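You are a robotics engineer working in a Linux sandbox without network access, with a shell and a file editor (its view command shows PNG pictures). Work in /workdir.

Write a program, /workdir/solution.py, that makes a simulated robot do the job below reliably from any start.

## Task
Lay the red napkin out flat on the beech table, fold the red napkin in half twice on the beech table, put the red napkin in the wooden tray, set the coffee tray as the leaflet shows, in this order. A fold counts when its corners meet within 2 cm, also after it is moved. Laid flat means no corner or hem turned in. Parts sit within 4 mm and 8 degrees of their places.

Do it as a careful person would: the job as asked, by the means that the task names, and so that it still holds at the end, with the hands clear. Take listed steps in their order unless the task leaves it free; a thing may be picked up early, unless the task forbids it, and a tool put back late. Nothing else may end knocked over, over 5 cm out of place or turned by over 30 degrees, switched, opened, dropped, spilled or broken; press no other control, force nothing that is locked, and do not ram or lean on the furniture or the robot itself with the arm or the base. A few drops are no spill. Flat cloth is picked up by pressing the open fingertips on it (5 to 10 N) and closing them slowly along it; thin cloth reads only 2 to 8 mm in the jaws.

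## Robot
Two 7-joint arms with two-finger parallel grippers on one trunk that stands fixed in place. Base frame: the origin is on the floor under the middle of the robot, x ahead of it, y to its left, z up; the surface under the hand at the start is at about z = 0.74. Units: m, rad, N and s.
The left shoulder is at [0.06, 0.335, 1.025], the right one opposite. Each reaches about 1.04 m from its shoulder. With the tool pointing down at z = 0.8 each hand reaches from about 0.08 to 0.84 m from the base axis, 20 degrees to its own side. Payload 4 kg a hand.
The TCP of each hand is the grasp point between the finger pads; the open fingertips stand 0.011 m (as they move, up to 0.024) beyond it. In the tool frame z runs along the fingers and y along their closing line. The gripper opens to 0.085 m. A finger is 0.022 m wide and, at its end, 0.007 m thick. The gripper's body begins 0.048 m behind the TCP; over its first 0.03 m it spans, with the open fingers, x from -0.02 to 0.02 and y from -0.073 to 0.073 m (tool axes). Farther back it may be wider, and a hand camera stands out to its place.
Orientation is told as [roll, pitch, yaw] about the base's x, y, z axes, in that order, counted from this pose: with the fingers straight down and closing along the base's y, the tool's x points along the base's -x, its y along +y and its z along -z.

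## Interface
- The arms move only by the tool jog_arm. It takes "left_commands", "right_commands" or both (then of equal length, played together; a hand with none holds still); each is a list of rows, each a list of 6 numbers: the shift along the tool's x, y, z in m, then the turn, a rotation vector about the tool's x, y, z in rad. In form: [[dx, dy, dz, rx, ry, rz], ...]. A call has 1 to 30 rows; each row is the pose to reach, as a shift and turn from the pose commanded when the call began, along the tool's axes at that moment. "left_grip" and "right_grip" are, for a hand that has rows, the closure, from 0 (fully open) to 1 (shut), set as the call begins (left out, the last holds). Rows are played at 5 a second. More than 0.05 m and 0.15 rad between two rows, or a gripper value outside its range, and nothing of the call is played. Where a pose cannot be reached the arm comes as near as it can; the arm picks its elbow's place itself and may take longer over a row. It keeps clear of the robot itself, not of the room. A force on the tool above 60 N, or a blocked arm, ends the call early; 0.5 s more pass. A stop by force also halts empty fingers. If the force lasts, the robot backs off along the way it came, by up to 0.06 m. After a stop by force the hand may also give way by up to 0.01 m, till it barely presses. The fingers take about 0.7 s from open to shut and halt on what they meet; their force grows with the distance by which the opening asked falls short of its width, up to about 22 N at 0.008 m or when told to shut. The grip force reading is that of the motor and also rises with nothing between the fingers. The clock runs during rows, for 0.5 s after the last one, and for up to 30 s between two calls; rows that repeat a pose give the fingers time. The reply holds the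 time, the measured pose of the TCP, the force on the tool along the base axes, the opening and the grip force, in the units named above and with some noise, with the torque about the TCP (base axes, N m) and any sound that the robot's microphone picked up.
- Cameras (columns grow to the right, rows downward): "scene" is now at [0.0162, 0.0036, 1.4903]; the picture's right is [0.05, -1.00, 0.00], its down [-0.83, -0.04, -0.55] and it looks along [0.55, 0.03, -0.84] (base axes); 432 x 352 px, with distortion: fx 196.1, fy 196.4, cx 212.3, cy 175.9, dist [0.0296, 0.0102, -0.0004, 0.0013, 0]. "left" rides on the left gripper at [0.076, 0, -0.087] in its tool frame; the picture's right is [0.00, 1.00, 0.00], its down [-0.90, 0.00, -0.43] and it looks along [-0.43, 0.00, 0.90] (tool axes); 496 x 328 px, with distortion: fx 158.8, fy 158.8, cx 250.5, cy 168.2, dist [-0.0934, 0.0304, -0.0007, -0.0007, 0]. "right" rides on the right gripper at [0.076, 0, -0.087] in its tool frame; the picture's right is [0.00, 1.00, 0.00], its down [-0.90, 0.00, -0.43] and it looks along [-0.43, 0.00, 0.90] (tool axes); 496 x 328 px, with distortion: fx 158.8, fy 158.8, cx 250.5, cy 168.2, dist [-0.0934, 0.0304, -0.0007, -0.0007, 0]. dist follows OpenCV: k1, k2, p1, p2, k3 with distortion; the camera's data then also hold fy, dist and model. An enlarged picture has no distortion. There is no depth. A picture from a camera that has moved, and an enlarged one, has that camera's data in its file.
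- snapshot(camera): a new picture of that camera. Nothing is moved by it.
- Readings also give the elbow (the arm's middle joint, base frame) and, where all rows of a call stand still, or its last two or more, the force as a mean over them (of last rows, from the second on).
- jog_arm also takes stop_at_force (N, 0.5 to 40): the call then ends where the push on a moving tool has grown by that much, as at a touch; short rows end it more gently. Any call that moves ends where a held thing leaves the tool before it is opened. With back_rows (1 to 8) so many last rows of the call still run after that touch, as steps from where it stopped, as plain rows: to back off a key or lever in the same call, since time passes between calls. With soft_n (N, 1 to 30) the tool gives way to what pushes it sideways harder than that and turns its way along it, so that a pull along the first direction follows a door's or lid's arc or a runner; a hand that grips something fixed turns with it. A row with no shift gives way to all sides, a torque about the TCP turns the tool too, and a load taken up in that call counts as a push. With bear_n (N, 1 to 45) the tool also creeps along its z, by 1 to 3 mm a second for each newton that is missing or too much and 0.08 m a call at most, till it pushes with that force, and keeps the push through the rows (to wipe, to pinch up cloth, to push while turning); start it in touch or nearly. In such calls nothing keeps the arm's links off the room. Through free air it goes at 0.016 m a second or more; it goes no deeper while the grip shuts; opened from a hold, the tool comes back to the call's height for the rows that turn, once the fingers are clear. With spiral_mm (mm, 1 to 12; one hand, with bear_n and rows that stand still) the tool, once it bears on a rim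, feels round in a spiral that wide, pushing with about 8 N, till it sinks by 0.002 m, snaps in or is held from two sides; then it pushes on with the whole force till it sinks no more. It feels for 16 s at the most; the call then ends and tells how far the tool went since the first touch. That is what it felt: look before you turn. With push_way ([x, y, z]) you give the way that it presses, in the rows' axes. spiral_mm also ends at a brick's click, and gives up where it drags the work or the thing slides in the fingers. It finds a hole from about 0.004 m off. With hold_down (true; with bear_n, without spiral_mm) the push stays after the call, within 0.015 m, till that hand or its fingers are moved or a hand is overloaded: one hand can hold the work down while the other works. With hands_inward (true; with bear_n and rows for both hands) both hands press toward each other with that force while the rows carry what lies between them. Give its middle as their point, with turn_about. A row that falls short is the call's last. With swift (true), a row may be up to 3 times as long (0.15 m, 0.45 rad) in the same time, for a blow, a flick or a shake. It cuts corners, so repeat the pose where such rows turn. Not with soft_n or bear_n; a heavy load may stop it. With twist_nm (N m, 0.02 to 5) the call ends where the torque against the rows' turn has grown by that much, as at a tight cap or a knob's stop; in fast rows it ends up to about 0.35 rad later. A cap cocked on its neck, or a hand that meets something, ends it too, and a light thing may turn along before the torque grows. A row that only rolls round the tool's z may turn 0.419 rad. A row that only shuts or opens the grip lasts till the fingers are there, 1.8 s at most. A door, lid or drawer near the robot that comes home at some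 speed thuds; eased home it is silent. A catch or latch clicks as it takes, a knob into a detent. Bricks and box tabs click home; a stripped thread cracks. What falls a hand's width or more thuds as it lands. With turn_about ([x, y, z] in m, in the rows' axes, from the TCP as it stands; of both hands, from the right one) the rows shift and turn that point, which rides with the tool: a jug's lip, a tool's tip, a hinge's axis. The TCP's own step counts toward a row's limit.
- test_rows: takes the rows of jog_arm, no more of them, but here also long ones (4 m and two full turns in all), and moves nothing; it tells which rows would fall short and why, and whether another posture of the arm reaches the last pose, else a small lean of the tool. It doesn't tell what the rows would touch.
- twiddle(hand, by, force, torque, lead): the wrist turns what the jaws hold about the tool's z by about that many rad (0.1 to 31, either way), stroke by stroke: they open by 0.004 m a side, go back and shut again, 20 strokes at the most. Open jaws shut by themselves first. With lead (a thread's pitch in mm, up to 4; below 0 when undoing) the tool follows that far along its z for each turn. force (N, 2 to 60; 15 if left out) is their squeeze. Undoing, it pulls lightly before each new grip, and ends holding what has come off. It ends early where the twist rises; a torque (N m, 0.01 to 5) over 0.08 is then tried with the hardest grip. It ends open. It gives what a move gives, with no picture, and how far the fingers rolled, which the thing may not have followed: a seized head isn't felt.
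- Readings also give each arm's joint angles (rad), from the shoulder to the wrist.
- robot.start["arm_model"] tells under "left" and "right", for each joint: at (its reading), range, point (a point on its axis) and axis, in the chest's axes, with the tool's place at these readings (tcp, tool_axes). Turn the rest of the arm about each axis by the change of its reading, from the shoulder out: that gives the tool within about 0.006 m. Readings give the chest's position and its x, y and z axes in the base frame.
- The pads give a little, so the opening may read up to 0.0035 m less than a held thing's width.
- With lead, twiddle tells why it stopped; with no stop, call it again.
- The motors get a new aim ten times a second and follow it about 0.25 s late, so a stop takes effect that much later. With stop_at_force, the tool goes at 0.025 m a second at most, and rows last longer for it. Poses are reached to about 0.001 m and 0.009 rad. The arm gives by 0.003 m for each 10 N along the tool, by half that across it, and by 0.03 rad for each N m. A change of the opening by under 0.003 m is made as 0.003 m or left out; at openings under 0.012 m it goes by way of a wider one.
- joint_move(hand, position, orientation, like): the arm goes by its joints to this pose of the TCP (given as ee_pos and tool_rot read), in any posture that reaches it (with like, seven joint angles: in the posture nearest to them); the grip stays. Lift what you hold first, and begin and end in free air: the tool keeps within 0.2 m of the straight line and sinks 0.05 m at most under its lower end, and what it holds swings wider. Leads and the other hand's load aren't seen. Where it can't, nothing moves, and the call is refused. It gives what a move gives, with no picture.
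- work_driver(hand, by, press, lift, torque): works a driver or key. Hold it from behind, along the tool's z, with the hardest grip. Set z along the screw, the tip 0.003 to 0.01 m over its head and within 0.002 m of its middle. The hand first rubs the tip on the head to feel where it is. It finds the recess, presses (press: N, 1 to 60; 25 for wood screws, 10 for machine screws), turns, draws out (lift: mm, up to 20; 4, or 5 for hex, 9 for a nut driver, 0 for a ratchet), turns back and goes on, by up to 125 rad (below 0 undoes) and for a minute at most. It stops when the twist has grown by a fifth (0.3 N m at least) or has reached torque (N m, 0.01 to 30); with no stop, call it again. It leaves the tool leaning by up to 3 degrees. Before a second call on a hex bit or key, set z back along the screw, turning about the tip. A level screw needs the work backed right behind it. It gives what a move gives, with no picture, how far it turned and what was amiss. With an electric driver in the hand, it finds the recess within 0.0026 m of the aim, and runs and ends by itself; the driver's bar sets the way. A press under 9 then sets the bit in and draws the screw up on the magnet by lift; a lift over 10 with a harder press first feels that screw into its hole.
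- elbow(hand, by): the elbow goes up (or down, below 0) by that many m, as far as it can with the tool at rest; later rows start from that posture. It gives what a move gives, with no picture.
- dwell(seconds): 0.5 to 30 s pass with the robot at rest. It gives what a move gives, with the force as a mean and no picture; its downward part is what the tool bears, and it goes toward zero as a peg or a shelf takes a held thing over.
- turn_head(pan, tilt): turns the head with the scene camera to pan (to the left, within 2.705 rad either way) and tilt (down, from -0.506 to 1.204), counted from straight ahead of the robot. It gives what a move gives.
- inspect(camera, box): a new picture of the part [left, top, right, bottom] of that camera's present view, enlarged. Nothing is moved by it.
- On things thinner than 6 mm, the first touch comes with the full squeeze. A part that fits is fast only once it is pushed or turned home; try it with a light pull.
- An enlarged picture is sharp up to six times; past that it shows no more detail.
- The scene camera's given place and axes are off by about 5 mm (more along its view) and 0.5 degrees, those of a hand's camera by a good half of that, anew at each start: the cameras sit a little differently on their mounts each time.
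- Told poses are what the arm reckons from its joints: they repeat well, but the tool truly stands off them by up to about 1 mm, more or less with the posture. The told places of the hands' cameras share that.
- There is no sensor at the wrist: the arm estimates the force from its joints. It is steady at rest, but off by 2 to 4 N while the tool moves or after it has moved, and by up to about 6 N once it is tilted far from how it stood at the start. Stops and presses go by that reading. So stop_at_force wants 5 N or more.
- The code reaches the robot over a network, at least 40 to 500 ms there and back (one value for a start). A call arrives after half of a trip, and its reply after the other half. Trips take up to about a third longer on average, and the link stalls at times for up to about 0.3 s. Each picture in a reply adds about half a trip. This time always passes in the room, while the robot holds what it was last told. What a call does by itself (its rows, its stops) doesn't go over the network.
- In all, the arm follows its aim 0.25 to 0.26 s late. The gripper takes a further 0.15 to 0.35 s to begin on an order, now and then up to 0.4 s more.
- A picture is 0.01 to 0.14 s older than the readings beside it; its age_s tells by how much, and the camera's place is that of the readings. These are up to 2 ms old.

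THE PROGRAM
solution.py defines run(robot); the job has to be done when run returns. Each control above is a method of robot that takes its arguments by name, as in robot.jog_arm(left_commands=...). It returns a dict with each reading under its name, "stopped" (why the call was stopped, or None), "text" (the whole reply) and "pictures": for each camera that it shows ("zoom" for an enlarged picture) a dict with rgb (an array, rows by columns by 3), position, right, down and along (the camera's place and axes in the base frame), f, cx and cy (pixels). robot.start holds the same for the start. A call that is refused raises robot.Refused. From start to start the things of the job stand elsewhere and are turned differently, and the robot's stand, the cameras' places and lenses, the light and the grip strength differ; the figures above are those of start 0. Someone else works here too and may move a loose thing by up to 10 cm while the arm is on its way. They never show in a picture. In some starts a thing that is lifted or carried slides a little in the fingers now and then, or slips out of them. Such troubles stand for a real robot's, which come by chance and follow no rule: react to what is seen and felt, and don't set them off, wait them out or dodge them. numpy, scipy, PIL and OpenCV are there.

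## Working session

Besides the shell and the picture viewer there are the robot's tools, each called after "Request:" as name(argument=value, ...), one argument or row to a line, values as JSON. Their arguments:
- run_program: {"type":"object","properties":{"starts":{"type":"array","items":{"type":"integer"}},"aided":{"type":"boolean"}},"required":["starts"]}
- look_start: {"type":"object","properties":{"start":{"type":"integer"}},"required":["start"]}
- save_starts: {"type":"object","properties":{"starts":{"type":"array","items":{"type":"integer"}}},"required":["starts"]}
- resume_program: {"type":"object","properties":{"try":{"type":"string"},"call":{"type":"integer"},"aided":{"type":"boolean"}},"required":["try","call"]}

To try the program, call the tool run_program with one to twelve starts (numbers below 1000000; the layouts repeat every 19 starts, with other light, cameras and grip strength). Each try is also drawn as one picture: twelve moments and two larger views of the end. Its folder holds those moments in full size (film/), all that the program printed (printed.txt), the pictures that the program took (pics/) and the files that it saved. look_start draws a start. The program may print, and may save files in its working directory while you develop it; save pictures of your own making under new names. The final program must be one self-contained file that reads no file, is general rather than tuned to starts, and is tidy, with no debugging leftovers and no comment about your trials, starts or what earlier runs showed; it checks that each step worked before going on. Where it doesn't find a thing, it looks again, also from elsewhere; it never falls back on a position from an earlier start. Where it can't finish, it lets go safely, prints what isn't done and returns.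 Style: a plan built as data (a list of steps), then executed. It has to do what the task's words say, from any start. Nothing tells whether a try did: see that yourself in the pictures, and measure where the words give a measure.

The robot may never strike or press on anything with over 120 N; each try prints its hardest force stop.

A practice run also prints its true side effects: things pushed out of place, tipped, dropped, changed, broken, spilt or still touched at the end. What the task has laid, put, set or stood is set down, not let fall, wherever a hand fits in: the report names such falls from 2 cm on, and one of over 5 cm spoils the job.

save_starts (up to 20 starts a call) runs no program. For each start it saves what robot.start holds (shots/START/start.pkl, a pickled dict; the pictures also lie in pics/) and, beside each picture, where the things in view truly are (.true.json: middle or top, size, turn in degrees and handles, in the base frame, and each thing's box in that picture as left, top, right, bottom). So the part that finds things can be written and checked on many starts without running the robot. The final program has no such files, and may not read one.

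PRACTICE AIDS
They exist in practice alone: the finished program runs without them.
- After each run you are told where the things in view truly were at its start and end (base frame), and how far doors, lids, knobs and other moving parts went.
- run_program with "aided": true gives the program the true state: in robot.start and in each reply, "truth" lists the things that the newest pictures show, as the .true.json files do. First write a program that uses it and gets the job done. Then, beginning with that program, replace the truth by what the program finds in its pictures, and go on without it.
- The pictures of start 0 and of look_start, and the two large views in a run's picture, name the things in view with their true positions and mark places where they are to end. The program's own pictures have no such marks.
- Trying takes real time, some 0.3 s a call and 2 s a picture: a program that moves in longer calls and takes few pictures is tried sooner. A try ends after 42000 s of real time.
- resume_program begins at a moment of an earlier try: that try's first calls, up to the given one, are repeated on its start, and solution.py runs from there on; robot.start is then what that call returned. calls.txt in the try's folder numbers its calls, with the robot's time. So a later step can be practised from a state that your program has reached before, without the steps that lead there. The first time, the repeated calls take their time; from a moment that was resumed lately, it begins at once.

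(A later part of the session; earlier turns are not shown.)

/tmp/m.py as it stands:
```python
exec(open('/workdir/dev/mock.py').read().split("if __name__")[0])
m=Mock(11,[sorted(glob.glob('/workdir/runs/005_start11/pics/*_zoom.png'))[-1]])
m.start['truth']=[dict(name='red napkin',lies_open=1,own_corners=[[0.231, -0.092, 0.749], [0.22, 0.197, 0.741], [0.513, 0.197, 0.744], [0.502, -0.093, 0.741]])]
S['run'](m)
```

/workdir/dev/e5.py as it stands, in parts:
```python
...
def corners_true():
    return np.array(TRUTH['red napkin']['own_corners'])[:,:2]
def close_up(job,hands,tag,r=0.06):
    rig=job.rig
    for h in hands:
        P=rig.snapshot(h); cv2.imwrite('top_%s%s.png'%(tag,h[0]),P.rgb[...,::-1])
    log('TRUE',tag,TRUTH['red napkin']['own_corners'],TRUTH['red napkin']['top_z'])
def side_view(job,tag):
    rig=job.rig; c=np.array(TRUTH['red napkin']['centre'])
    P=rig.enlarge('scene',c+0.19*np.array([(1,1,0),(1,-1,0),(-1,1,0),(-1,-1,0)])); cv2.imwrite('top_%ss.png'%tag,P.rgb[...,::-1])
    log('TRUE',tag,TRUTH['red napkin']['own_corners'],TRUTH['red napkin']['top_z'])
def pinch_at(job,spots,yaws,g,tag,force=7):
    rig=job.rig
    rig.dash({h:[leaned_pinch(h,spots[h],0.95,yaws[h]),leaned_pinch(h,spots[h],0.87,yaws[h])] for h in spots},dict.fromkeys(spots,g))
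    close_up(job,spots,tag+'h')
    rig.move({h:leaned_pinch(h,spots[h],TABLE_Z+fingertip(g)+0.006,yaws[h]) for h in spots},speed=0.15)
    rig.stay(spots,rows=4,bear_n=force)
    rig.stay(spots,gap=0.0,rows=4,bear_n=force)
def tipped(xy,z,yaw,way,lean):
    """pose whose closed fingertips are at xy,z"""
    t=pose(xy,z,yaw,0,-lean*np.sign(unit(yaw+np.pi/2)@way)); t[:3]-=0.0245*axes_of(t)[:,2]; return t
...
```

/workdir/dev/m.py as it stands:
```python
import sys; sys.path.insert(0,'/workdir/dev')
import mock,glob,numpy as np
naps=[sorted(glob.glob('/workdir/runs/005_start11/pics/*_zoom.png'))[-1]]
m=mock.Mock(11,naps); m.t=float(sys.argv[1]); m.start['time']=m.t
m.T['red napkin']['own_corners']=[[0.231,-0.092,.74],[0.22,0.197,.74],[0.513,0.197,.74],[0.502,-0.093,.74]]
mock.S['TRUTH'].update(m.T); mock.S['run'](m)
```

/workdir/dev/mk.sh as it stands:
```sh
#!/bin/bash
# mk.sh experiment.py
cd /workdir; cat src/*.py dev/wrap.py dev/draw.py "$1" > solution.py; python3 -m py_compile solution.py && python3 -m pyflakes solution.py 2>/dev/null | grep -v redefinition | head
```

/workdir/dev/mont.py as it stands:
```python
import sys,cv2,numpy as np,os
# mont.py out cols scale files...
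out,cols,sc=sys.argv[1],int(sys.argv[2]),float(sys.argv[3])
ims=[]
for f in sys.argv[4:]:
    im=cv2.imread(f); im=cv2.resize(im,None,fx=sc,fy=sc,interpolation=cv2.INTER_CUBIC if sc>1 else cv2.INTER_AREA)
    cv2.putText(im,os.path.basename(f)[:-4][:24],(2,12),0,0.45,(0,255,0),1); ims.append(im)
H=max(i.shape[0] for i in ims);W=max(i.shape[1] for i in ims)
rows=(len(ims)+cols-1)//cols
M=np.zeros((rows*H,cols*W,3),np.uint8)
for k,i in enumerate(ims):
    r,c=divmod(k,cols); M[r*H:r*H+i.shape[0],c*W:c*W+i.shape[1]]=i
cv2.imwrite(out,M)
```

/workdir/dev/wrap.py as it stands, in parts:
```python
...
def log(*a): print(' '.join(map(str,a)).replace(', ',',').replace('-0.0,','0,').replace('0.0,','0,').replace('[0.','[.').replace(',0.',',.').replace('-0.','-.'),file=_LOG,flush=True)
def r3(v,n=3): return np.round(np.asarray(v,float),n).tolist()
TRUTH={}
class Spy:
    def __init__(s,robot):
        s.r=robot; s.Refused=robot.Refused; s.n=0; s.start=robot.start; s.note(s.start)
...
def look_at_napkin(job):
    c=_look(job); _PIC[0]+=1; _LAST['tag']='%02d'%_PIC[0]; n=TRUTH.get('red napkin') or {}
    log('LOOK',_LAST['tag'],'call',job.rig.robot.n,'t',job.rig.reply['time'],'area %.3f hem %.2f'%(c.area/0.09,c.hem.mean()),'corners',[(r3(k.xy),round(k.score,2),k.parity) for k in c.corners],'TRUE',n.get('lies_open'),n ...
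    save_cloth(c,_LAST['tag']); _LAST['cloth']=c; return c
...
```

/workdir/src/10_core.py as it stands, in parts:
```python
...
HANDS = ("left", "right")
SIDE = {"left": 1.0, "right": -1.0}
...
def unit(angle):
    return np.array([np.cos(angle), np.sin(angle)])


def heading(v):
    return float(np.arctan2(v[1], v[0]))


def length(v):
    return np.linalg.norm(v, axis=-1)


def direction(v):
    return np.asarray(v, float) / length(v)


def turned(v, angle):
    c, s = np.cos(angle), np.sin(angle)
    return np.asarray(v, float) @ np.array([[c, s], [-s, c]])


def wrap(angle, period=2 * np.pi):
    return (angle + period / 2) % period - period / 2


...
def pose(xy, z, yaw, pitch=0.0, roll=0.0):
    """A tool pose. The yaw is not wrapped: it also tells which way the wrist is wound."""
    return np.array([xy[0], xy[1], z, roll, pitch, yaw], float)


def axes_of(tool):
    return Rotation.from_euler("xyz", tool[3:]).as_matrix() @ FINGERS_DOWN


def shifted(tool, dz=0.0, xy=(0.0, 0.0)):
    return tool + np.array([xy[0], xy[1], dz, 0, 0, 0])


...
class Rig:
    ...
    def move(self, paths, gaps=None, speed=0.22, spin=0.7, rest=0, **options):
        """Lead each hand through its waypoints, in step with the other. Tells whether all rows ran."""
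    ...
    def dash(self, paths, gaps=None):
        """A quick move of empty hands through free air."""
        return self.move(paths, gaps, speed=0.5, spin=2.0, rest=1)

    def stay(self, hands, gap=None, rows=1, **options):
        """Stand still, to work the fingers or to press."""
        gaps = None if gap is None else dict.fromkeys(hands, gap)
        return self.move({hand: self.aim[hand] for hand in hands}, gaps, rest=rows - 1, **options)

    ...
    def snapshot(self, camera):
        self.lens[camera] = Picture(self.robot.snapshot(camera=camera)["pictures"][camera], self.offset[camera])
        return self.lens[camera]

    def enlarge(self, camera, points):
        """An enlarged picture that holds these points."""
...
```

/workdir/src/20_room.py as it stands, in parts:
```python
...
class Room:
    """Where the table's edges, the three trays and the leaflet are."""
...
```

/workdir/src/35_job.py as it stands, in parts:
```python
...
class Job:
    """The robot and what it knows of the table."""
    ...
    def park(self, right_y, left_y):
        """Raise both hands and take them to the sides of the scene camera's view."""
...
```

View /tmp/m0.png

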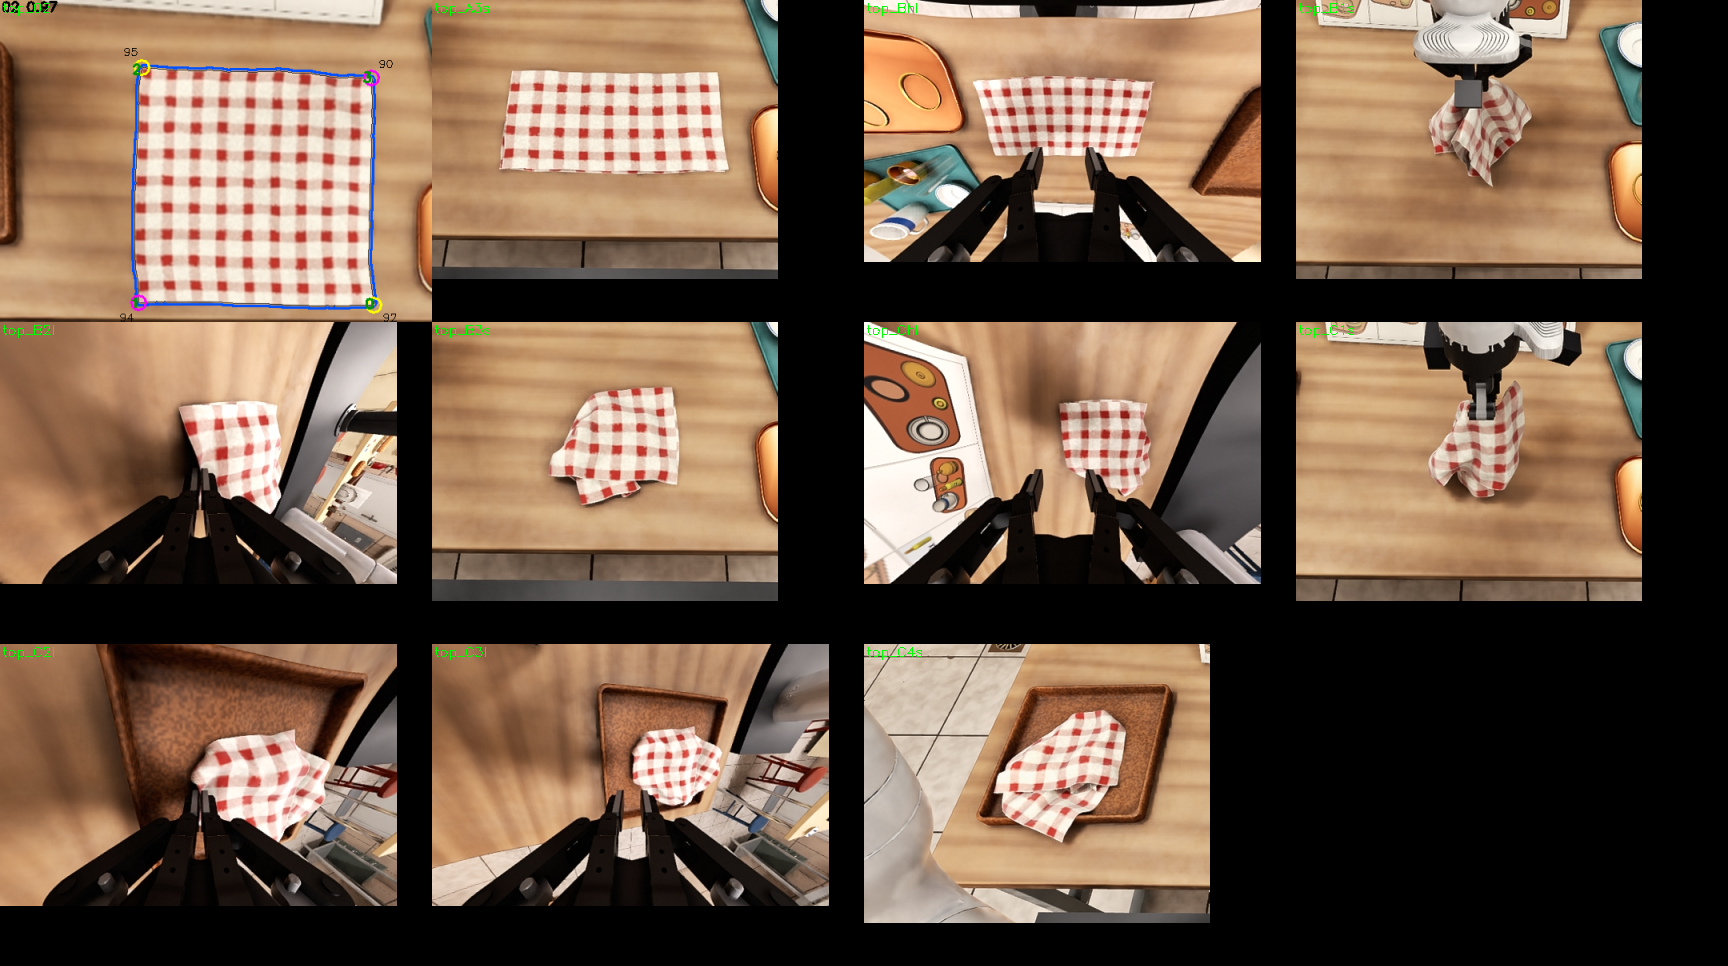

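```bash
cd /workdir; python3 - <<'E'
s=open('dev/e5.py').read()
head=s[:s.index("def tipped")]
body='''
def tipped(xy,z,yaw,way,lean,pitch=0.0):
    t=pose(xy,z,yaw,pitch,-lean*np.sign(unit(yaw+np.pi/2)@way)); t[:3]-=0.0245*axes_of(t)[:,2]; return t
def release(job,hands,way,tag):
    rig=job.rig
    rig.stay(hands,gap=0.02,rows=2)
    rig.move({h:[shifted(rig.aim[h],0.0,way*0.03),shifted(rig.aim[h],0.07,way*0.045)] for h in hands},speed=0.1)
def zoom(job,h,tag):
    rig=job.rig; t=rig.aim[h]; p=t[:3]+0.02*axes_of(t)[:,2]
    P=rig.enlarge(h,p+0.05*np.array([(1,1,0),(1,-1,0),(-1,1,0),(-1,-1,0)])); cv2.imwrite('top_%s%s.png'%(tag,h[0]),P.rgb[...,::-1])
    log('TRUE',tag,TRUTH['red napkin']['own_corners'],TRUTH['red napkin']['top_z'])
def folds(job):
    rig=job.rig
    job.room=room=Room(rig.snapshot('scene')); look_at_napkin(job); X=np.array([1.0,0]); Y=np.array([0,1.0]); F=0.205
    def go(ws,**k): return rig.move({h:[w[h] for w in ws] for h in ws[0]},**k)
    C=corners_true(); L=(C[1]+C[2])/2; R=(C[0]+C[3])/2; line=direction(L-R)
    spots={'left':L-0.016*line,'right':R+0.016*line}; yaws={'left':heading(line),'right':heading(line)-np.pi}
    span=length(spots['left']-spots['right']); mid=(L+R)/2
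    pinch_at(job,spots,yaws,0.04,'A')
    def both(x,y,z,lean=0.0,turn=1.0):
        a=heading(line)+turn*(np.pi/2-heading(line))
        return {h:tipped(np.array([x,y])+SIDE[h]*unit(a)*span/2,z,a-(np.pi if h=='right' else 0),X,lean) for h in HANDS}
    go([both(*mid,0.90,0,0),both(F+0.01,0.05,0.90,0.5),both(F+0.08,0.05,0.865,0.5),both(F+0.16,0.05,0.79,0.5),both(F+0.22,0.05,0.751,0.5)],speed=0.15,rest=1)
    release(job,HANDS,X,'A'); look_at_napkin(job); rig.snapshot('left'); rig.snapshot('right')
    # hard press
    C=corners_true(); L=(C[1]+C[2])/2; R=(C[0]+C[3])/2; line=direction(L-R); w=turned(line,-np.pi/2); yaw=heading(w)
    pinch_at(job,{'right':R+0.049*line+0.074*w},{'right':yaw},0.045,'H',force=25); zoom(job,'right','H1')
    rig.stay(['right'],gap=0.045,rows=4,bear_n=25); rig.move({'right':shifted(rig.aim['right'],0.05)}); zoom(job,'right','H2')
    # bare the lower layer, then both ends of the middle line
    hem=(L+R)/2; crease=hem+0.147*w; g=0.04; P=-0.11
    ys={'right':yaw,'left':yaw+np.pi}
    rig.dash({'left':[tipped(crease,0.9,ys['left'],Y,0,P),tipped(crease,0.8,ys['left'],Y,0,P)],'right':[tipped(hem,0.83,yaw,Y,0,P),tipped(hem+0.018*w,0.8,yaw,Y,0,P)]},dict.fromkeys(HANDS,g))
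    rig.move({'right':tipped(hem+0.018*w,0.744,yaw,Y,0,P)},speed=0.12); rig.stay(['right'],rows=3,bear_n=4)
    rig.move({'right':shifted(rig.aim['right'],xy=0.013*w)},speed=0.03,bear_n=4,rest=1)
    rig.move({'right':shifted(rig.aim['right'],0.03)},speed=0.12); zoom(job,'right','E1')
    spots={'right':hem+0.009*w,'left':crease-0.012*w}
    go([{h:tipped(spots[h],0.744,ys[h],Y,0,P) for h in HANDS}],speed=0.1)
    rig.stay(HANDS,rows=4,bear_n=7); rig.stay(HANDS,gap=0.0,rows=4,bear_n=7); zoom(job,'right','E2'); zoom(job,'left','E2')
    def two(s,z,lean): return {h:tipped(spots[h]+s*line,z,ys[h],Y,lean,P) for h in HANDS}
    go([two(0,0.90,0)],speed=0.15,rest=1); zoom(job,'right','E3'); side_view(job,'E3')
    go([two(-0.1,0.90,0.5),two(-0.03,0.865,0.5),two(0.05,0.79,0.5),two(0.11,0.753,0.5)],speed=0.15,rest=1)
    release(job,HANDS,line,'E'); cloth=look_at_napkin(job); side_view(job,'E4')
    # carry by a scraping pinch at the second crease
    edge=(spots['left']+spots['right'])/2; edge=edge+line*(((cloth.outline-edge)@line)[np.abs((cloth.outline-edge)@w)<0.03].max()); log('edge',r3(edge))
    g=0.06; inner=edge-0.05*line; yaw=heading(w)
    rig.dash({'left':[pose(inner+g/2*line,0.95,yaw),pose(inner+g/2*line,0.82,yaw)]},{'left':g}); zoom(job,'left','C0')
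    rig.move({'left':tipped(inner+g/2*line,0.741,yaw,line,0.08)},speed=0.12); rig.stay(['left'],rows=4,bear_n=7)
    for k in range(4):
        g-=0.015; rig.move({'left':shifted(rig.aim['left'],xy=-0.0075*line)},{'left':max(g,0)},speed=0.02,bear_n=7)
        if k==1: zoom(job,'left','C1')
    zoom(job,'left','C2'); at=rig.aim['left'][:2].copy()
    rig.move({'left':[tipped(at-0.03*line,0.82,yaw,line,0),tipped(at-0.06*line,0.93,yaw,line,0)]},speed=0.15,rest=2); side_view(job,'C3')
    tray=np.array(TRUTH['wooden tray']['centre'][:2]); ty=wrap(np.radians(TRUTH['wooden tray']['yaw']),np.pi/2); way=unit(ty+np.pi/2)
    go([{'left':tipped(tray+way*s,z,ty,way,l)} for s,z,l in ((-0.16,0.93,0.5),(-0.15,0.88,0.5),(-0.08,0.82,0.5),(0.0,0.785,0.5),(0.055,0.765,0.4))],speed=0.15,rest=1)
    rig.stay(['left'],gap=0.025,rows=2); rig.move({'left':[shifted(rig.aim['left'],0.008,way*0.025),shifted(rig.aim['left'],0.1,way*0.04)]},speed=0.1)
    close_up(job,['left'],'C4'); job.park(-0.3,0.1); side_view(job,'C5')
def run(robot):
    job=Job(Spy(robot)); log('START',_time.time())
    try: folds(job)
    except Exception: log(_tb.format_exc()); print(_tb.format_exc()[-300:])
    log('END',_time.time())
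'''
open('dev/e6.py','w').write(head+body)
E
dev/mk.sh dev/e6.py; python3 dev/m.py 100; tail -3 /tmp/mock/log.txt | cut -c1-200
```

```text
reach right [0.373 0.189 0.774] 0.73
reach right [0.373 0.204 0.774] 0.744
reach right [0.373 0.208 0.792] 0.748
reach right [0.373 0.211 0.809] 0.753
reach right [0.373 0.215 0.827] 0.758
reach right [0.373 0.219 0.844] 0.763
#63 inspect scene
TRUE C5 [[.231,-.092,.74],[.22,.197,.74],[.513,.197,.74],[.502,-.093,.74]] 0.803
END 1798640795.6183758
```

```bash
cd /workdir; sed -i 's/go(\[two(-0.1,0.90,0.5),two(-0.03,0.865,0.5),two(0.05,0.79,0.5),two(0.11,0.753,0.5)\]/go([two(-0.17,0.90,0.5),two(-0.10,0.865,0.5),two(-0.02,0.79,0.5),two(0.04,0.753,0.5)]/' dev/e6.py; dev/mk.sh dev/e6.py; python3 dev/m.py 100
```

```text
(no output)
```

Request:
resume_program(
  try="005_start11",
  call=87,
  aided=true,
)

```text
start 11: the program ran to its end; ended at 272 s after 64 calls; force stops 0; side effects: guest basket was pushed out of place; picture: runs/010_start11/film.png
truly, at the start (base frame, m): red napkin middle [0.459, -0.019, 0.762], its own corners [[0.443, -0.025, 0.741], [0.546, -0.038, 0.741], [0.467, -0.051, 0.786], [0.35, 0.019, 0.741]], 18% lying open; beech table top [0.6, 0.03, 0.74], turned -90.0 degrees; wooden tray inside top [0.405, 0.384, 0.745], turned -89.0 degrees; copper coffee tray middle [0.302, -0.274, 0.745], turned -89.0 degrees; coffee saucer middle [0.54, -0.227, 0.754], turned -78.0 degrees; small water tumbler middle [0.441, -0.219, 0.78], turned -78.0 degrees; brass sweet dish middle [0.462, -0.298, 0.757], turned -78.0 degrees; lemon cologne bottle middle [0.493, -0.353, 0.784], turned -78.0 degrees; guest cup middle [0.609, -0.355, 0.772], turned 36.0 degrees; domed dish lid middle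 [0.486, -0.415, 0.767], turned -78.0 degrees; crockery tray middle [0.52, -0.305, 0.744], turned -78.0 degrees; coffee tray leaflet middle [0.675, 0.103, 0.873], turned -94.0 degrees; wooden tray middle [0.405, 0.384, 0.754], turned -89.0 degrees
truly, at the end (base frame, m): red napkin middle [0.401, 0.433, 0.758], its own corners [[0.284, 0.31, 0.743], [0.388, 0.483, 0.757], [0.425, 0.459, 0.746], [0.459, 0.294, 0.741]], 51% lying open; beech table top [0.6, 0.03, 0.74], turned -90.0 degrees; wooden tray inside top [0.407, 0.471, 0.745], turned -88.0 degrees; copper coffee tray middle [0.302, -0.274, 0.745], turned -89.0 degrees; coffee saucer middle [0.54, -0.227, 0.754], turned -78.0 degrees; small water tumbler middle [0.441, -0.219, 0.78], turned -78.0 degrees; brass sweet dish middle [0.462, -0.298, 0.757], turned -78.0 degrees; lemon cologne bottle middle [0.493, -0.353, 0.784], turned -78.0 degrees; guest cup middle [0.609, -0.355, 0.772], turned 36.0 degrees; domed dish lid middle [0.486, -0.415, 0.767], turned -78.0 degrees; crockery tray middle [0.52, -0.305, 0.744], turned -78.0 degrees; coffee tray leaflet middle [0.675, 0.103, 0.873], turned -94.0 degrees
```

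```bash
cd /workdir; grep -v "snapshot\|inspect" runs/010_start11/log.txt | sed 's/ q\[[^]]*\]//g' | tail -n +10 | cut -c1-230; cd runs/010_start11; python3 ../../dev/mont.py /tmp/m0.png 5 0.7 top_02.png top_H1r.png top_H2r.png top_E1r.png top_E2r.png top_E2l.png top_E3r.png top_E3s.png top_E4s.png top_C0l.png top_C1l.png top_C2l.png top_C3s.png top_C4l.png top_C5s.png
```

```text
#11 jog_ 22 {} t 193.8  L [.437,.18,.77] [.5,0,1.57] F[-1.0,1.0,.0] gap 0.0022 R [.436,-.08,.77] [-.5,0,-1.57] F[-2.0,1.0,4.0] gap 0.0022
#12 jog_ 2 {'left_grip': 0.76,'right_grip': 0.76} t 195.5  L [.437,.18,.77] [.5,0,1.57] F[-1.0,1.0,.0] gap 0.0202 R [.436,-.08,.77] [-.5,0,-1.57] F[-1.0,1.0,4.0] gap 0.0202
#13 jog_ 6 {} t 197.3  L [.482,.18,.84] [.5,0,1.57] F[-2.0,0,-.0] gap 0.0202 R [.481,-.078,.84] [-.5,0,-1.56] F[-1.0,0,1.0] gap 0.0202
#14 jog_ 6 {'swift': True} t 199.4  L [.42,.407,1.017] [0,0,1.57] F[-1.0,0,1.0] gap 0.0202 R [.421,-.214,1.018] [0,-.01,-1.57] F[-1.0,0,1.0] gap 0.0202
LOOK 02 call 15 t 199.4 area 0.497 hem 0.67 corners [([.297,.197],.9,1),([.282,-.088],.87,0),([.441,-.101],.89,1)] TRUE 0.5 0.757 [[.281,-.083,.747],[.296,.203,.741],[.354,.196,.741],[.308,-.084,.741]]
#18 jog_ 6 {'swift': True,'right_grip': 0.47} t 201.8  R [.373,-.042,.867] [-.01,0,-.1] F[0,1.0,2.0] gap 0.0446
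TRUE Hh [[.281,-.083,.747],[.296,.203,.741],[.354,.196,.741],[.308,-.084,.741]] 0.757
#20 jog_ 4 {} t 203.3  R [.373,-.044,.765] [-.01,0,-.1] F[-1.0,0,2.0] gap 0.0446
#21 jog_ 4 {'bear_n': 25} t 204.7  R [.373,-.042,.763] [-.01,0,-.1] F[-2.0,-2.0,24.0] gap 0.0464
#22 jog_ 4 {'bear_n': 25,'right_grip': 1.0} t 210.9  R [.374,-.041,.765] [0,0,-.1] F[-2.0,-2.0,27.0] gap 0.0032
TRUE H1 [[.333,-.094,.741],[.295,.191,.741],[.354,.184,.741],[.312,-.067,.748]] 0.77
#24 jog_ 4 {'bear_n': 25,'right_grip': 0.47} t 213.0  R [.374,-.04,.758] [0,-.01,-.1] F[-1.0,0,16.0] gap 0.049
#25 jog_ 2 {} t 213.9 stopped in row 2 (right hand): the held thing left the tool; the commanded pose is now the measured one R [.374,-.043,.8] [-.01,0,-.1] F[0,0,1.0] gap 0.0446
     ['stopped in row 2 (right hand): the held thing left the tool; the commanded pose is now the measured one']
TRUE H2 [[.301,-.098,.749],[.295,.191,.741],[.353,.185,.741],[.304,-.073,.74]] 0.764
#27 jog_ 6 {'swift': True,'left_grip': 0.53,'right_grip': 0.53} t 217.1  L [.459,.042,.822] [0,-.12,3.04] F[-2.0,0,1.0] gap 0.04 R [.325,.056,.824] [0,-.11,-.1] F[1.0,0,2.0] gap 0.0396
#28 jog_ 3 {} t 218.3  R [.324,.056,.768] [0,-.11,-.1] F[0,0,2.0] gap 0.0396
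#29 jog_ 3 {'bear_n': 4} t 219.5  R [.325,.056,.767] [0,-.11,-.1] F[0,0,2.0] gap 0.0396
#30 jog_ 4 {'bear_n': 4} t 220.9  R [.338,.054,.765] [0,-.11,-.1] F[-1.0,1.0,2.0] gap 0.0396
#31 jog_ 2 {} t 221.8  R [.338,.055,.795] [0,-.11,-.1] F[-1.0,0,1.0] gap 0.0396
TRUE E1 [[.296,-.094,.753],[.296,.189,.741],[.353,.185,.741],[.304,-.073,.741]] 0.763
#33 jog_ 3 {} t 223.2  L [.446,.044,.766] [0,-.12,3.03] F[0,-1.0,1.0] gap 0.04 R [.316,.058,.768] [0,-.11,-.1] F[0,1.0,2.0] gap 0.0396
#34 jog_ 4 {'bear_n': 7} t 224.6  L [.446,.044,.763] [0,-.11,3.04] F[-3.0,0,8.0] gap 0.04 R [.316,.058,.764] [0,-.11,-.1] F[0,0,5.0] gap 0.04
#35 jog_ 4 {'bear_n': 7,'left_grip': 1.0,'right_grip': 1.0} t 230.8  L [.447,.044,.764] [0,-.11,3.04] F[0,1.0,6.0] gap 0.0004 R [.316,.058,.766] [0,-.11,-.11] F[0,0,8.0] gap 0.0022
TRUE E2 [[.286,-.085,.744],[.28,.165,.741],[.34,.179,.741],[.309,-.08,.741]] 0.76
TRUE E2 [[.286,-.085,.744],[.28,.165,.741],[.34,.179,.741],[.309,-.08,.741]] 0.76
#38 jog_ 7 {} t 233.0  L [.446,.044,.922] [0,-.12,3.03] F[-1.0,0,.0] gap 0.0004 R [.317,.056,.922] [0,-.1,-.1] F[-1.0,0,1.0] gap 0.0022
TRUE E3 [[.31,.046,.749],[.291,.045,.784],[.417,.096,.743],[.399,0,.741]] 0.911
TRUE E3 [[.311,.049,.749],[.292,.048,.782],[.417,.096,.743],[.399,0,.741]] 0.911
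#41 jog_ 17 {} t 235.3 stopped in row 8 (left hand): the held thing left the tool; the commanded pose is now the measured one L [.431,-.083,.904] [.5,-.12,3.03] F[-1.0,1.0,-1.0] gap 0.0 R [.303,-.071,.903] [-.5,-.1,-.11] F[0,1.0,.
     ['stopped in row 8 (left hand): the held thing left the tool; the commanded pose is now the measured one']
#42 jog_ 2 {'left_grip': 0.76,'right_grip': 0.76} t 237.0  L [.431,-.084,.904] [.5,-.12,3.03] F[-1.0,0,-.0] gap 0.0202 R [.303,-.071,.903] [-.5,-.1,-.11] F[0,2.0,1.0] gap 0.0202
#43 jog_ 6 {} t 238.9  L [.436,-.039,.974] [.5,-.12,3.03] F[-2.0,1.0,-1.0] gap 0.0202 R [.308,-.026,.973] [-.5,-.1,-.11] F[-1.0,1.0,.0] gap 0.0202
#44 jog_ 8 {'swift': True} t 243.3  L [.42,.406,1.02] [0,0,1.57] F[0,-1.0,.0] gap 0.0202 R [.42,-.215,1.02] [0,0,-1.57] F[1.0,0,2.0] gap 0.0202
LOOK 03 call 45 t 243.3 area 0.223 hem 0.18 corners [] TRUE 0.23 0.837 [[.272,-.13,.741],[.282,-.103,.741],[.424,-.027,.741],[.417,-.073,.74]]
TRUE E4 [[.272,-.13,.741],[.282,-.103,.741],[.424,-.027,.741],[.417,-.073,.74]] 0.837
edge [.372,-.037]
#47 jog_ 8 {'swift': True,'left_grip': 0.29} t 246.2  L [.37,-.057,.82] [0,0,-.11] F[-1.0,0,.0] gap 0.0601
TRUE C0 [[.272,-.13,.741],[.282,-.103,.741],[.424,-.027,.741],[.417,-.073,.74]] 0.837
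#49 jog_ 3 {} t 247.7  L [.37,-.054,.766] [-.08,0,-.1] F[-2.0,-1.0,.0] gap 0.0601
#50 jog_ 4 {'bear_n': 7} t 249.0  L [.37,-.055,.761] [-.08,0,-.1] F[-3.0,1.0,7.0] gap 0.0605
#51 jog_ 2 {'bear_n': 7,'left_grip': 0.47} t 250.5  L [.37,-.06,.763] [-.06,0,-.1] F[0,6.0,13.0] gap 0.0464
#52 jog_ 2 {'bear_n': 7,'left_grip': 0.65} t 251.5  L [.369,-.068,.765] [-.07,0,-.11] F[-1.0,3.0,6.0] gap 0.0288
TRUE C1 [[.272,-.131,.742],[.284,-.103,.741],[.422,-.025,.741],[.417,-.075,.74]] 0.814
#54 jog_ 2 {'bear_n': 7,'left_grip': 0.82} t 253.1  L [.368,-.076,.765] [-.08,0,-.11] F[1.0,3.0,6.0] gap 0.0151
#55 jog_ 2 {'bear_n': 7,'left_grip': 1.0} t 254.6  L [.367,-.086,.765] [-.09,0,-.11] F[-1.0,0,6.0] gap 0.0022
TRUE C2 [[.271,-.135,.742],[.287,-.102,.741],[.405,-.033,.741],[.414,-.08,.74]] 0.812
#57 jog_ 9 {} t 259.0  L [.364,-.112,.833] [0,.01,-.11] F[-1.0,0,1.0] gap 0.0022
     ['left hand out of reach,approached as far as the arm can: row 3 (row 3: the arm would meet the other arm; short by 0.009 m and 0.017 rad)']
TRUE C3 [[.268,-.133,.743],[.339,-.088,.751],[.422,-.049,.759],[.418,-.084,.741]] 0.845
#59 jog_ 28 {} t 265.5  L [.403,.537,.789] [-.4,-.01,.04] F[-3.0,2.0,.0] gap 0.0022
#60 jog_ 2 {'left_grip': 0.71} t 267.1  L [.403,.536,.789] [-.4,-.01,.04] F[-3.0,2.0,.0] gap 0.0248
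#61 jog_ 7 {} t 269.1  L [.402,.576,.889] [-.4,-.01,.04] F[-1.0,1.0,-1.0] gap 0.0248
TRUE C4 [[.284,.31,.743],[.388,.483,.757],[.425,.459,.746],[.459,.294,.741]] 0.786
#63 jog_ 7 {'swift': True} t 272.3  L [.419,.1,1.02] [-.01,0,1.57] F[0,0,.0] gap 0.0248 R [.42,-.3,1.02] [0,0,-1.57] F[0,0,1.0] gap 0.0202
TRUE C5 [[.284,.31,.743],[.388,.483,.757],[.425,.459,.746],[.459,.294,.741]] 0.786
END 1798641763.7772114
```

View /tmp/m0.png

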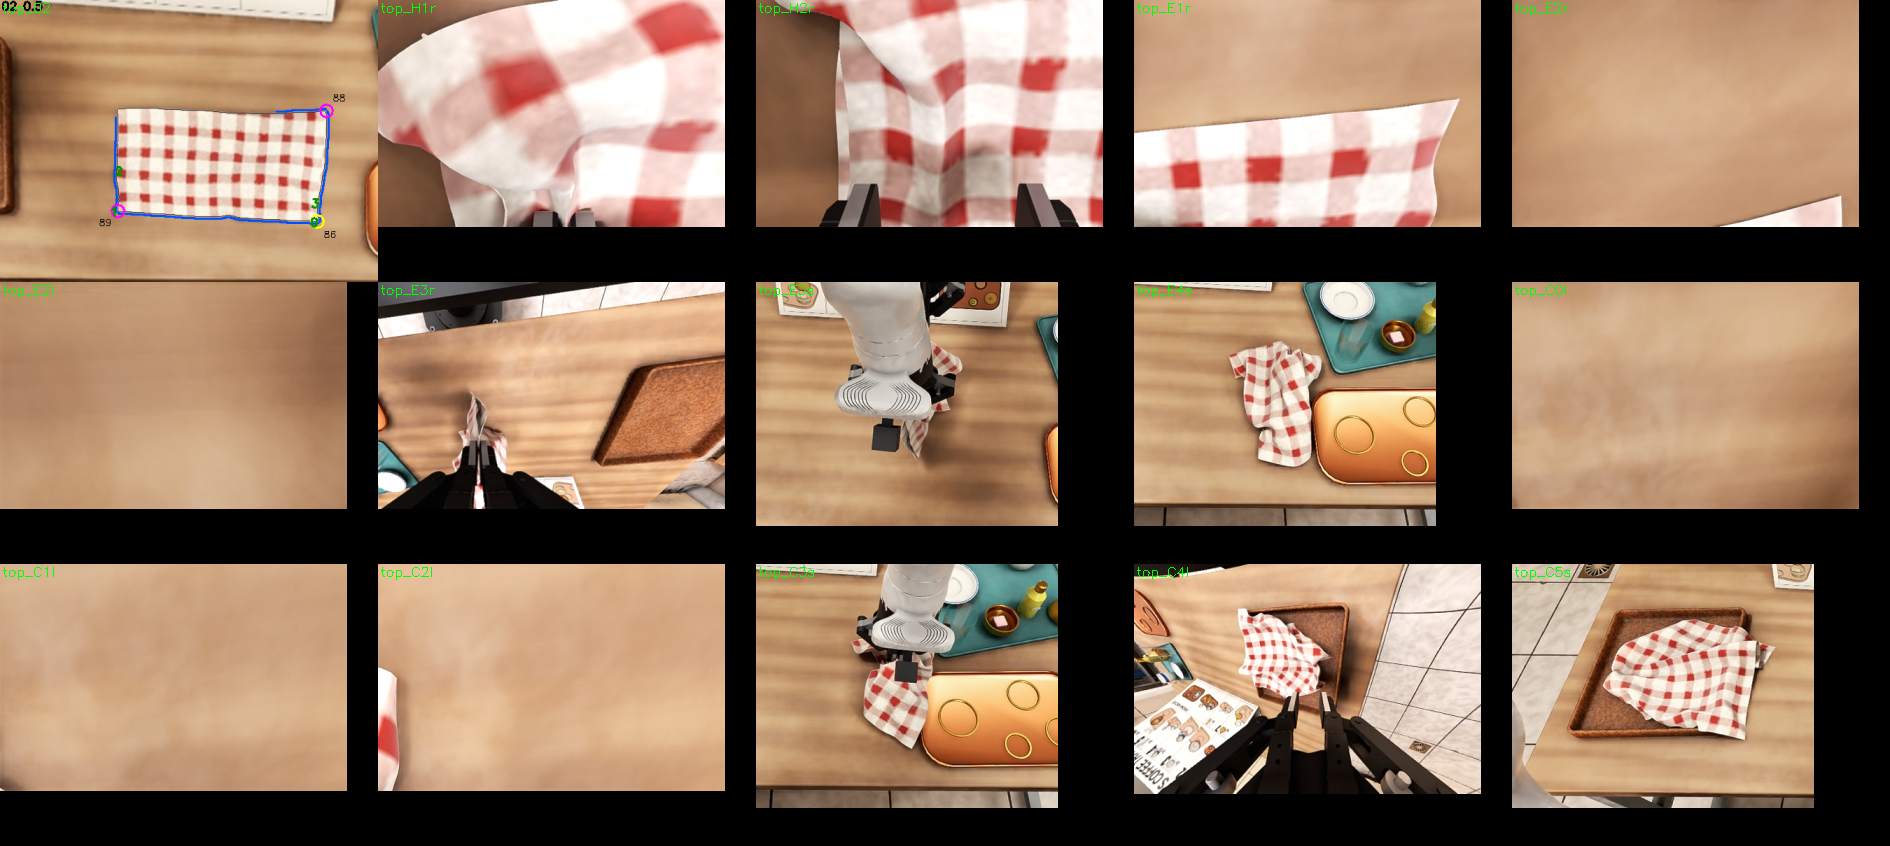

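```bash
cd /workdir; python3 - <<'E'
import glob,re,collections
H=collections.defaultdict(list)
for f in sorted(glob.glob('runs/00[345]*/log.txt')):
    prev=0;kinds={}
    for l in open(f):
        if l.startswith('TAKE'): kinds=dict(re.findall(r"'(left|right)': \('(\w+)'",l))
        m=re.search(r' t ([\d.]+)',l)
        if not l.startswith('#') or not m: continue
        t=float(m.group(1))
        if "bear_n" in l and "_grip': 1.0" in l:
            gs=re.findall(r'([LR]) \[.*?gap ([\d.]+)',l)
            for h,g in gs: H[kinds.get({'L':'left','R':'right'}[h],'?')].append((round(float(g)*1000,1),round(t-prev,1)))
        prev=t
for k,v in H.items(): print(k,sorted(collections.Counter(g for g,_ in v).items())); print('   long closings',sorted(g for g,t in v if t>4))
E
which gcc cc g++ clang; python3 -c "import mujoco" ; python3 -c "import numba"; cd runs/010_start11; python3 - <<'E'
import cv2
a=[cv2.resize(cv2.imread(f),None,fx=1.4,fy=1.4) for f in ('top_H1r.png','top_H2r.png')]
cv2.imwrite('/tmp/m1.png',cv2.hconcat(a))
E
```

```text
fold [(0.0, 2), (0.4, 1), (1.2, 1), (1.6, 5), (1.9, 5), (2.0, 1), (2.2, 3), (2.3, 1), (2.4, 2), (2.9, 2), (3.2, 2), (3.5, 1), (3.6, 2), (6.8, 1), (9.6, 1), (10.0, 1)]
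   long closings [0.0, 0.4, 1.2, 1.6, 1.6, 1.6, 1.6, 1.6, 1.9, 1.9, 1.9, 1.9, 2.0, 2.2, 2.2, 2.2, 2.3, 2.4, 2.4, 2.9, 2.9, 3.2, 3.2, 3.5, 3.6, 3.6, 6.8, 9.6, 10.0]
corner [(0.0, 2), (0.6, 1), (0.7, 1), (1.1, 3), (1.6, 3), (1.9, 3), (2.0, 3), (2.2, 2), (2.4, 1), (2.5, 1), (2.6, 1)]
   long closings [0.0, 0.6, 0.7, 1.1, 1.1, 1.1, 1.6, 1.6, 1.6, 1.9, 1.9, 1.9, 2.0, 2.0, 2.2, 2.2, 2.4, 2.5, 2.6]
hem [(1.4, 1), (2.2, 1)]
   long closings [1.4, 2.2]which: no gcc in (/usr/local/sbin:/usr/local/bin:/usr/sbin:/usr/bin:/sbin:/bin)
which: no cc in (/usr/local/sbin:/usr/local/bin:/usr/sbin:/usr/bin:/sbin:/bin)
which: no g++ in (/usr/local/sbin:/usr/local/bin:/usr/sbin:/usr/bin:/sbin:/bin)
which: no clang in (/usr/local/sbin:/usr/local/bin:/usr/sbin:/usr/bin:/sbin:/bin)
Traceback (most recent call last):
  File "<string>", line 1, in <module>
    import numba
ModuleNotFoundError: No module named 'numba'
```

View /tmp/m1.png

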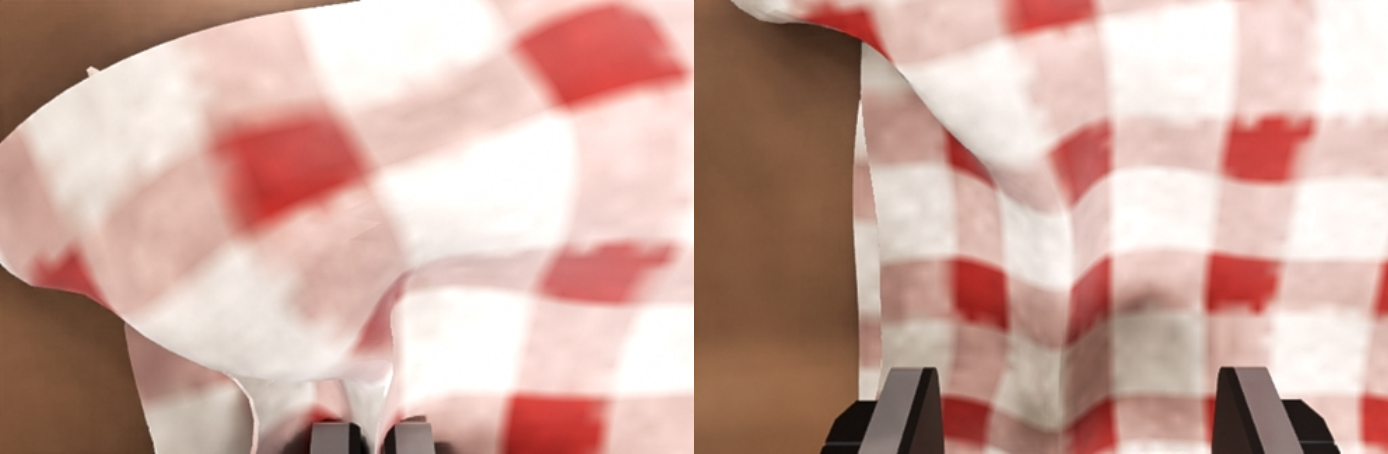

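```bash
mkdir -p /workdir/dev/own; cd /workdir/dev/own; cat > cl.py <<'E'
"""my own rough cloth model, for screening grips"""
import mujoco,numpy as np,cv2,time,sys
from scipy.spatial.transform import Rotation as Rot
N=13;A=0.0245;R=0.0007
def hand(n):
    f=lambda s,k:f'''<body name="{n}{k}"><joint name="{n}{k}" type="slide" axis="0 {s} 0" range="0 0.0425" damping="60" armature="0.3"/>
      <geom type="box" size="0.011 0.0035 0.022" pos="0 {s*0.0035} 0.022" friction="1.5" mass="0.03" contype="2" conaffinity="1" solref="0.003 1" solimp=".99 .999 .0005"/></body>'''
    return f'''<body name="{n}m" mocap="true" pos="0 0 0.5"/><body name="{n}" pos="0 0 0.5" gravcomp="1"><freejoint name="{n}"/><inertial pos="0 0 0" mass="1.5" diaginertia=".01 .01 .01"/>{f(1,'a')}{f(-1,'b')}</body>'''
def build(mu=0.4,table=0.6,young=3e4,dt=0.001):
    return mujoco.MjModel.from_xml_string(f'''<mujoco><size memory="200M"/><option timestep="{dt}" integrator="implicitfast" cone="elliptic" impratio="10" solver="CG" iterations="60" tolerance="1e-7" jacobian="sparse" viscosity="0.00002" density="1.2"/>
<worldbody><geom type="plane" size="1 1 .1" friction="{table}" contype="1" conaffinity="3" solref="0.003 1" solimp=".99 .999 .0005"/>
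{hand('L')}{hand('R')}
<flexcomp name="c" type="grid" count="{N} {N} 1" spacing="{A} {A} {A}" pos="0 0 {R}" dim="2" radius="{R}" mass="0.02">
<edge equality="true" damping="0.002" solref="0.003 1" solimp=".97 .99 .001"/><elasticity young="{young}" poisson="0" thickness="0.001" elastic2d="bend"/>
<contact selfcollide="auto" internal="false" friction="{mu}" contype="1" conaffinity="1" solref="0.003 1" solimp=".99 .999 .0005"/></flexcomp></worldbody>
<equality><joint joint1="La" joint2="Lb" solref="0.004 1"/><joint joint1="Ra" joint2="Rb" solref="0.004 1"/></equality>
<actuator><position joint="La" kp="6000" forcerange="-44 44"/><position joint="Ra" kp="6000" forcerange="-44 44"/></actuator></mujoco>''')
class W:
    def __init__(s,**k):
        s.m=build(**k); s.d=mujoco.MjData(s.m); s.b=s.m.flex_vertbodyid; s.adr=s.m.jnt_qposadr[s.m.body_jntadr[s.b]]; s.dof=s.m.body_dofadr[s.b]
        s.rest=s.m.body_pos[s.b].copy(); s.tri=s.m.flex_elem.reshape(-1,3); s.aim={'L':np.array([0,.3,.3,0,0,0.]),'R':np.array([0,-.3,.3,0,0,0.])}; s.g={'L':.04,'R':.04}; s.press={'L':0,'R':0}; s.ims=[]
        for h in 'LR': s.put(h,s.aim[h],.04)
    def put(s,h,p,g):
        a=s.m.joint(h).qposadr[0]; s.aim[h]=np.array(p,float); s.g[h]=g; s.d.qpos[a:a+3]=p[:3]; s.d.qpos[a+3:a+7]=np.roll(Rot.from_euler('xyz',p[3:]).as_quat(),1); s.d.qpos[a+7:a+9]=g/2
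    def set(s,v): s.d.qpos[s.adr[:,None]+np.arange(3)]=v.reshape(-1,3)-s.rest; mujoco.mj_forward(s.m,s.d)
    def v(s): return s.d.flexvert_xpos.reshape(N,N,3).copy()
    def gap(s,h): return round(2000*float(s.d.joint(h+'a').qpos[0]),1)
    def go(s,T,press=None,g=None,**goal):
        """goal poses are those of the fingertips' middle"""
        a0={h:s.aim[h].copy() for h in 'LR'}; g0=dict(s.g); n=int(T/s.m.opt.timestep); press=press or {}; g=g or {}
        for i in range(n):
            f=(i+1)/n
            for k,h in enumerate('LR'):
                if i%5==0 or i==n-1:
                    if h in goal: s.aim[h]=a0[h]+f*(np.array(goal[h],float)-a0[h])
                    if h in g: s.g[h]=g0[h]+f*(g[h]-g0[h])
                    if h in goal or i==0: s.__dict__['q'+h]=np.roll(Rot.from_euler('xyz',s.aim[h][3:]).as_quat(),1)
                a=s.m.joint(h).qposadr[0]; d=s.m.joint(h).dofadr[0]; e=np.zeros(3); mujoco.mju_subQuat(e,s.__dict__['q'+h],s.d.qpos[a+3:a+7])
                F=5000*(s.aim[h][:3]-s.d.qpos[a:a+3])-160*s.d.qvel[d:d+3]
                if h in press: F[2]=-press[h]*min(1,0.3+i/200)-160*s.d.qvel[d+2]; s.aim[h][2]=s.d.qpos[a+2]
                s.d.qfrc_applied[d:d+3]=F; s.d.qfrc_applied[d+3:d+6]=33*e-1.1*s.d.qvel[d+3:d+6]; s.d.ctrl[k]=s.g[h]/2
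            s.d.qfrc_applied[s.dof[:,None]+np.arange(3)]=-0.0004*s.d.qvel[s.dof[:,None]+np.arange(3)]
            mujoco.mj_step(s.m,s.d)
    def corners(s): v=s.v(); return np.round(1000*np.array([v[0,0],v[0,-1],v[-1,-1],v[-1,0]])).astype(int).tolist()
    def shot(s,tag,az=-0.6,el=0.5,c=None,sc=900):
        v=s.d.flexvert_xpos; c=v.mean(0) if c is None else np.array(c); im=np.full((260,330,3),225,np.uint8)
        f=np.array([np.cos(az)*np.cos(el),np.sin(az)*np.cos(el),-np.sin(el)]); r=np.cross(f,[0,0,1]); r/=np.linalg.norm(r); dn=np.cross(f,r); M=np.array([r,dn,f])
        zb=np.full((260,330),9.); P=lambda p:(p-c)@M.T*[sc,sc,1]+[165,130,0]; polys=[]
        for t in s.tri:
            n=np.cross(v[t[1]]-v[t[0]],v[t[2]]-v[t[0]]); n/=np.linalg.norm(n); i,j=t.min()//N,(t%N).min()
            col=np.array([(80,80,230),(80,200,80),(230,120,60),(60,200,230)][(i>=6)*2+(j>=6)])*(0.55+0.45*abs(n@[.3,.3,.9]))*(1 if (i+j)%2 else .85); polys.append((P(v[t]),col))
        for gi in range(1,s.m.ngeom):
            if s.m.geom_type[gi]!=6: continue
            B=np.array([(x,y,z) for x in(-1,1) for y in(-1,1) for z in(-1,1)])*s.m.geom_size[gi]@s.d.geom_xmat[gi].reshape(3,3).T+s.d.geom_xpos[gi]
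            for k,q in enumerate(((0,1,3,2),(4,5,7,6),(0,1,5,4),(2,3,7,6),(0,2,6,4),(1,3,7,5))): polys+=[(P(B[list(q[:3])]),np.ones(3)*(40+12*k)),(P(B[[q[0],q[2],q[3]]]),np.ones(3)*(40+12*k))]
        for p,col in polys:
            mk=np.zeros((260,330),np.uint8); cv2.fillConvexPoly(mk,np.round(p[:,:2]).astype(np.int32),1); y,x=np.nonzero(mk)
            if not len(y): continue
            k=np.linalg.lstsq(np.c_[p[:,:2],np.ones(3)],p[:,2],rcond=None)[0]; z=np.clip(k[0]*x+k[1]*y+k[2],p[:,2].min(),p[:,2].max()); ok=z<zb[y,x]; zb[y[ok],x[ok]]=z[ok]; im[y[ok],x[ok]]=col
        cv2.putText(im,tag,(2,12),0,0.45,(0,0,0),1); s.ims.append(im); print(tag,s.corners(),'gaps',s.gap('L'),s.gap('R'),flush=True)
    def save(s,f): cv2.imwrite(f,cv2.hconcat(s.ims))
def flat(): i,j=np.mgrid[:N,:N]; return np.stack([(i-6)*A,(j-6)*A,R+0*i],-1)
def folded():
    """crease along y at x=0, open edge at x=-0.147; rows i<6 on top"""
    v=flat(); v[...,0]=-np.abs(v[...,0]); v[:6,:,2]=3.2*R; v[5,:,2]=0.004; return v
E
cat > t1.py <<'E'
from cl import *
w=W(); t=time.time(); w.set(folded()); w.go(0.4); w.shot('rest'); print(time.time()-t,w.d.ncon)
w.put('L',[-0.074,0,0.006,0,0,0],0.045); w.go(0.5,press={'L':7}); w.go(0.7,press={'L':7},g={'L':-0.004}); w.go(0.2,press={'L':7}); w.shot('pinch'); print(time.time()-t)
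w.go(1.2,L=[-0.074,0,0.16,0,0,0]); w.go(0.3); w.shot('lift'); print(time.time()-t); w.save('/tmp/m0.png')
E
timeout 300 python3 t1.py
```

```text
rest [[-147, -147, 2], [-147, 147, 2], [-147, 147, 1], [-147, -147, 1]] gaps 40.0 40.0
1.4349267482757568 100
pinch [[-340, -122, 509], [-419, -115, 383], [-411, -121, 399], [-387, -115, 417]] gaps -0.7 40.0
9.931563377380371
lift [[-706, -177, 158], [-708, -147, 115], [-681, -233, 168], [-705, -232, 81]] gaps -1.0 40.0
20.166391849517822
```

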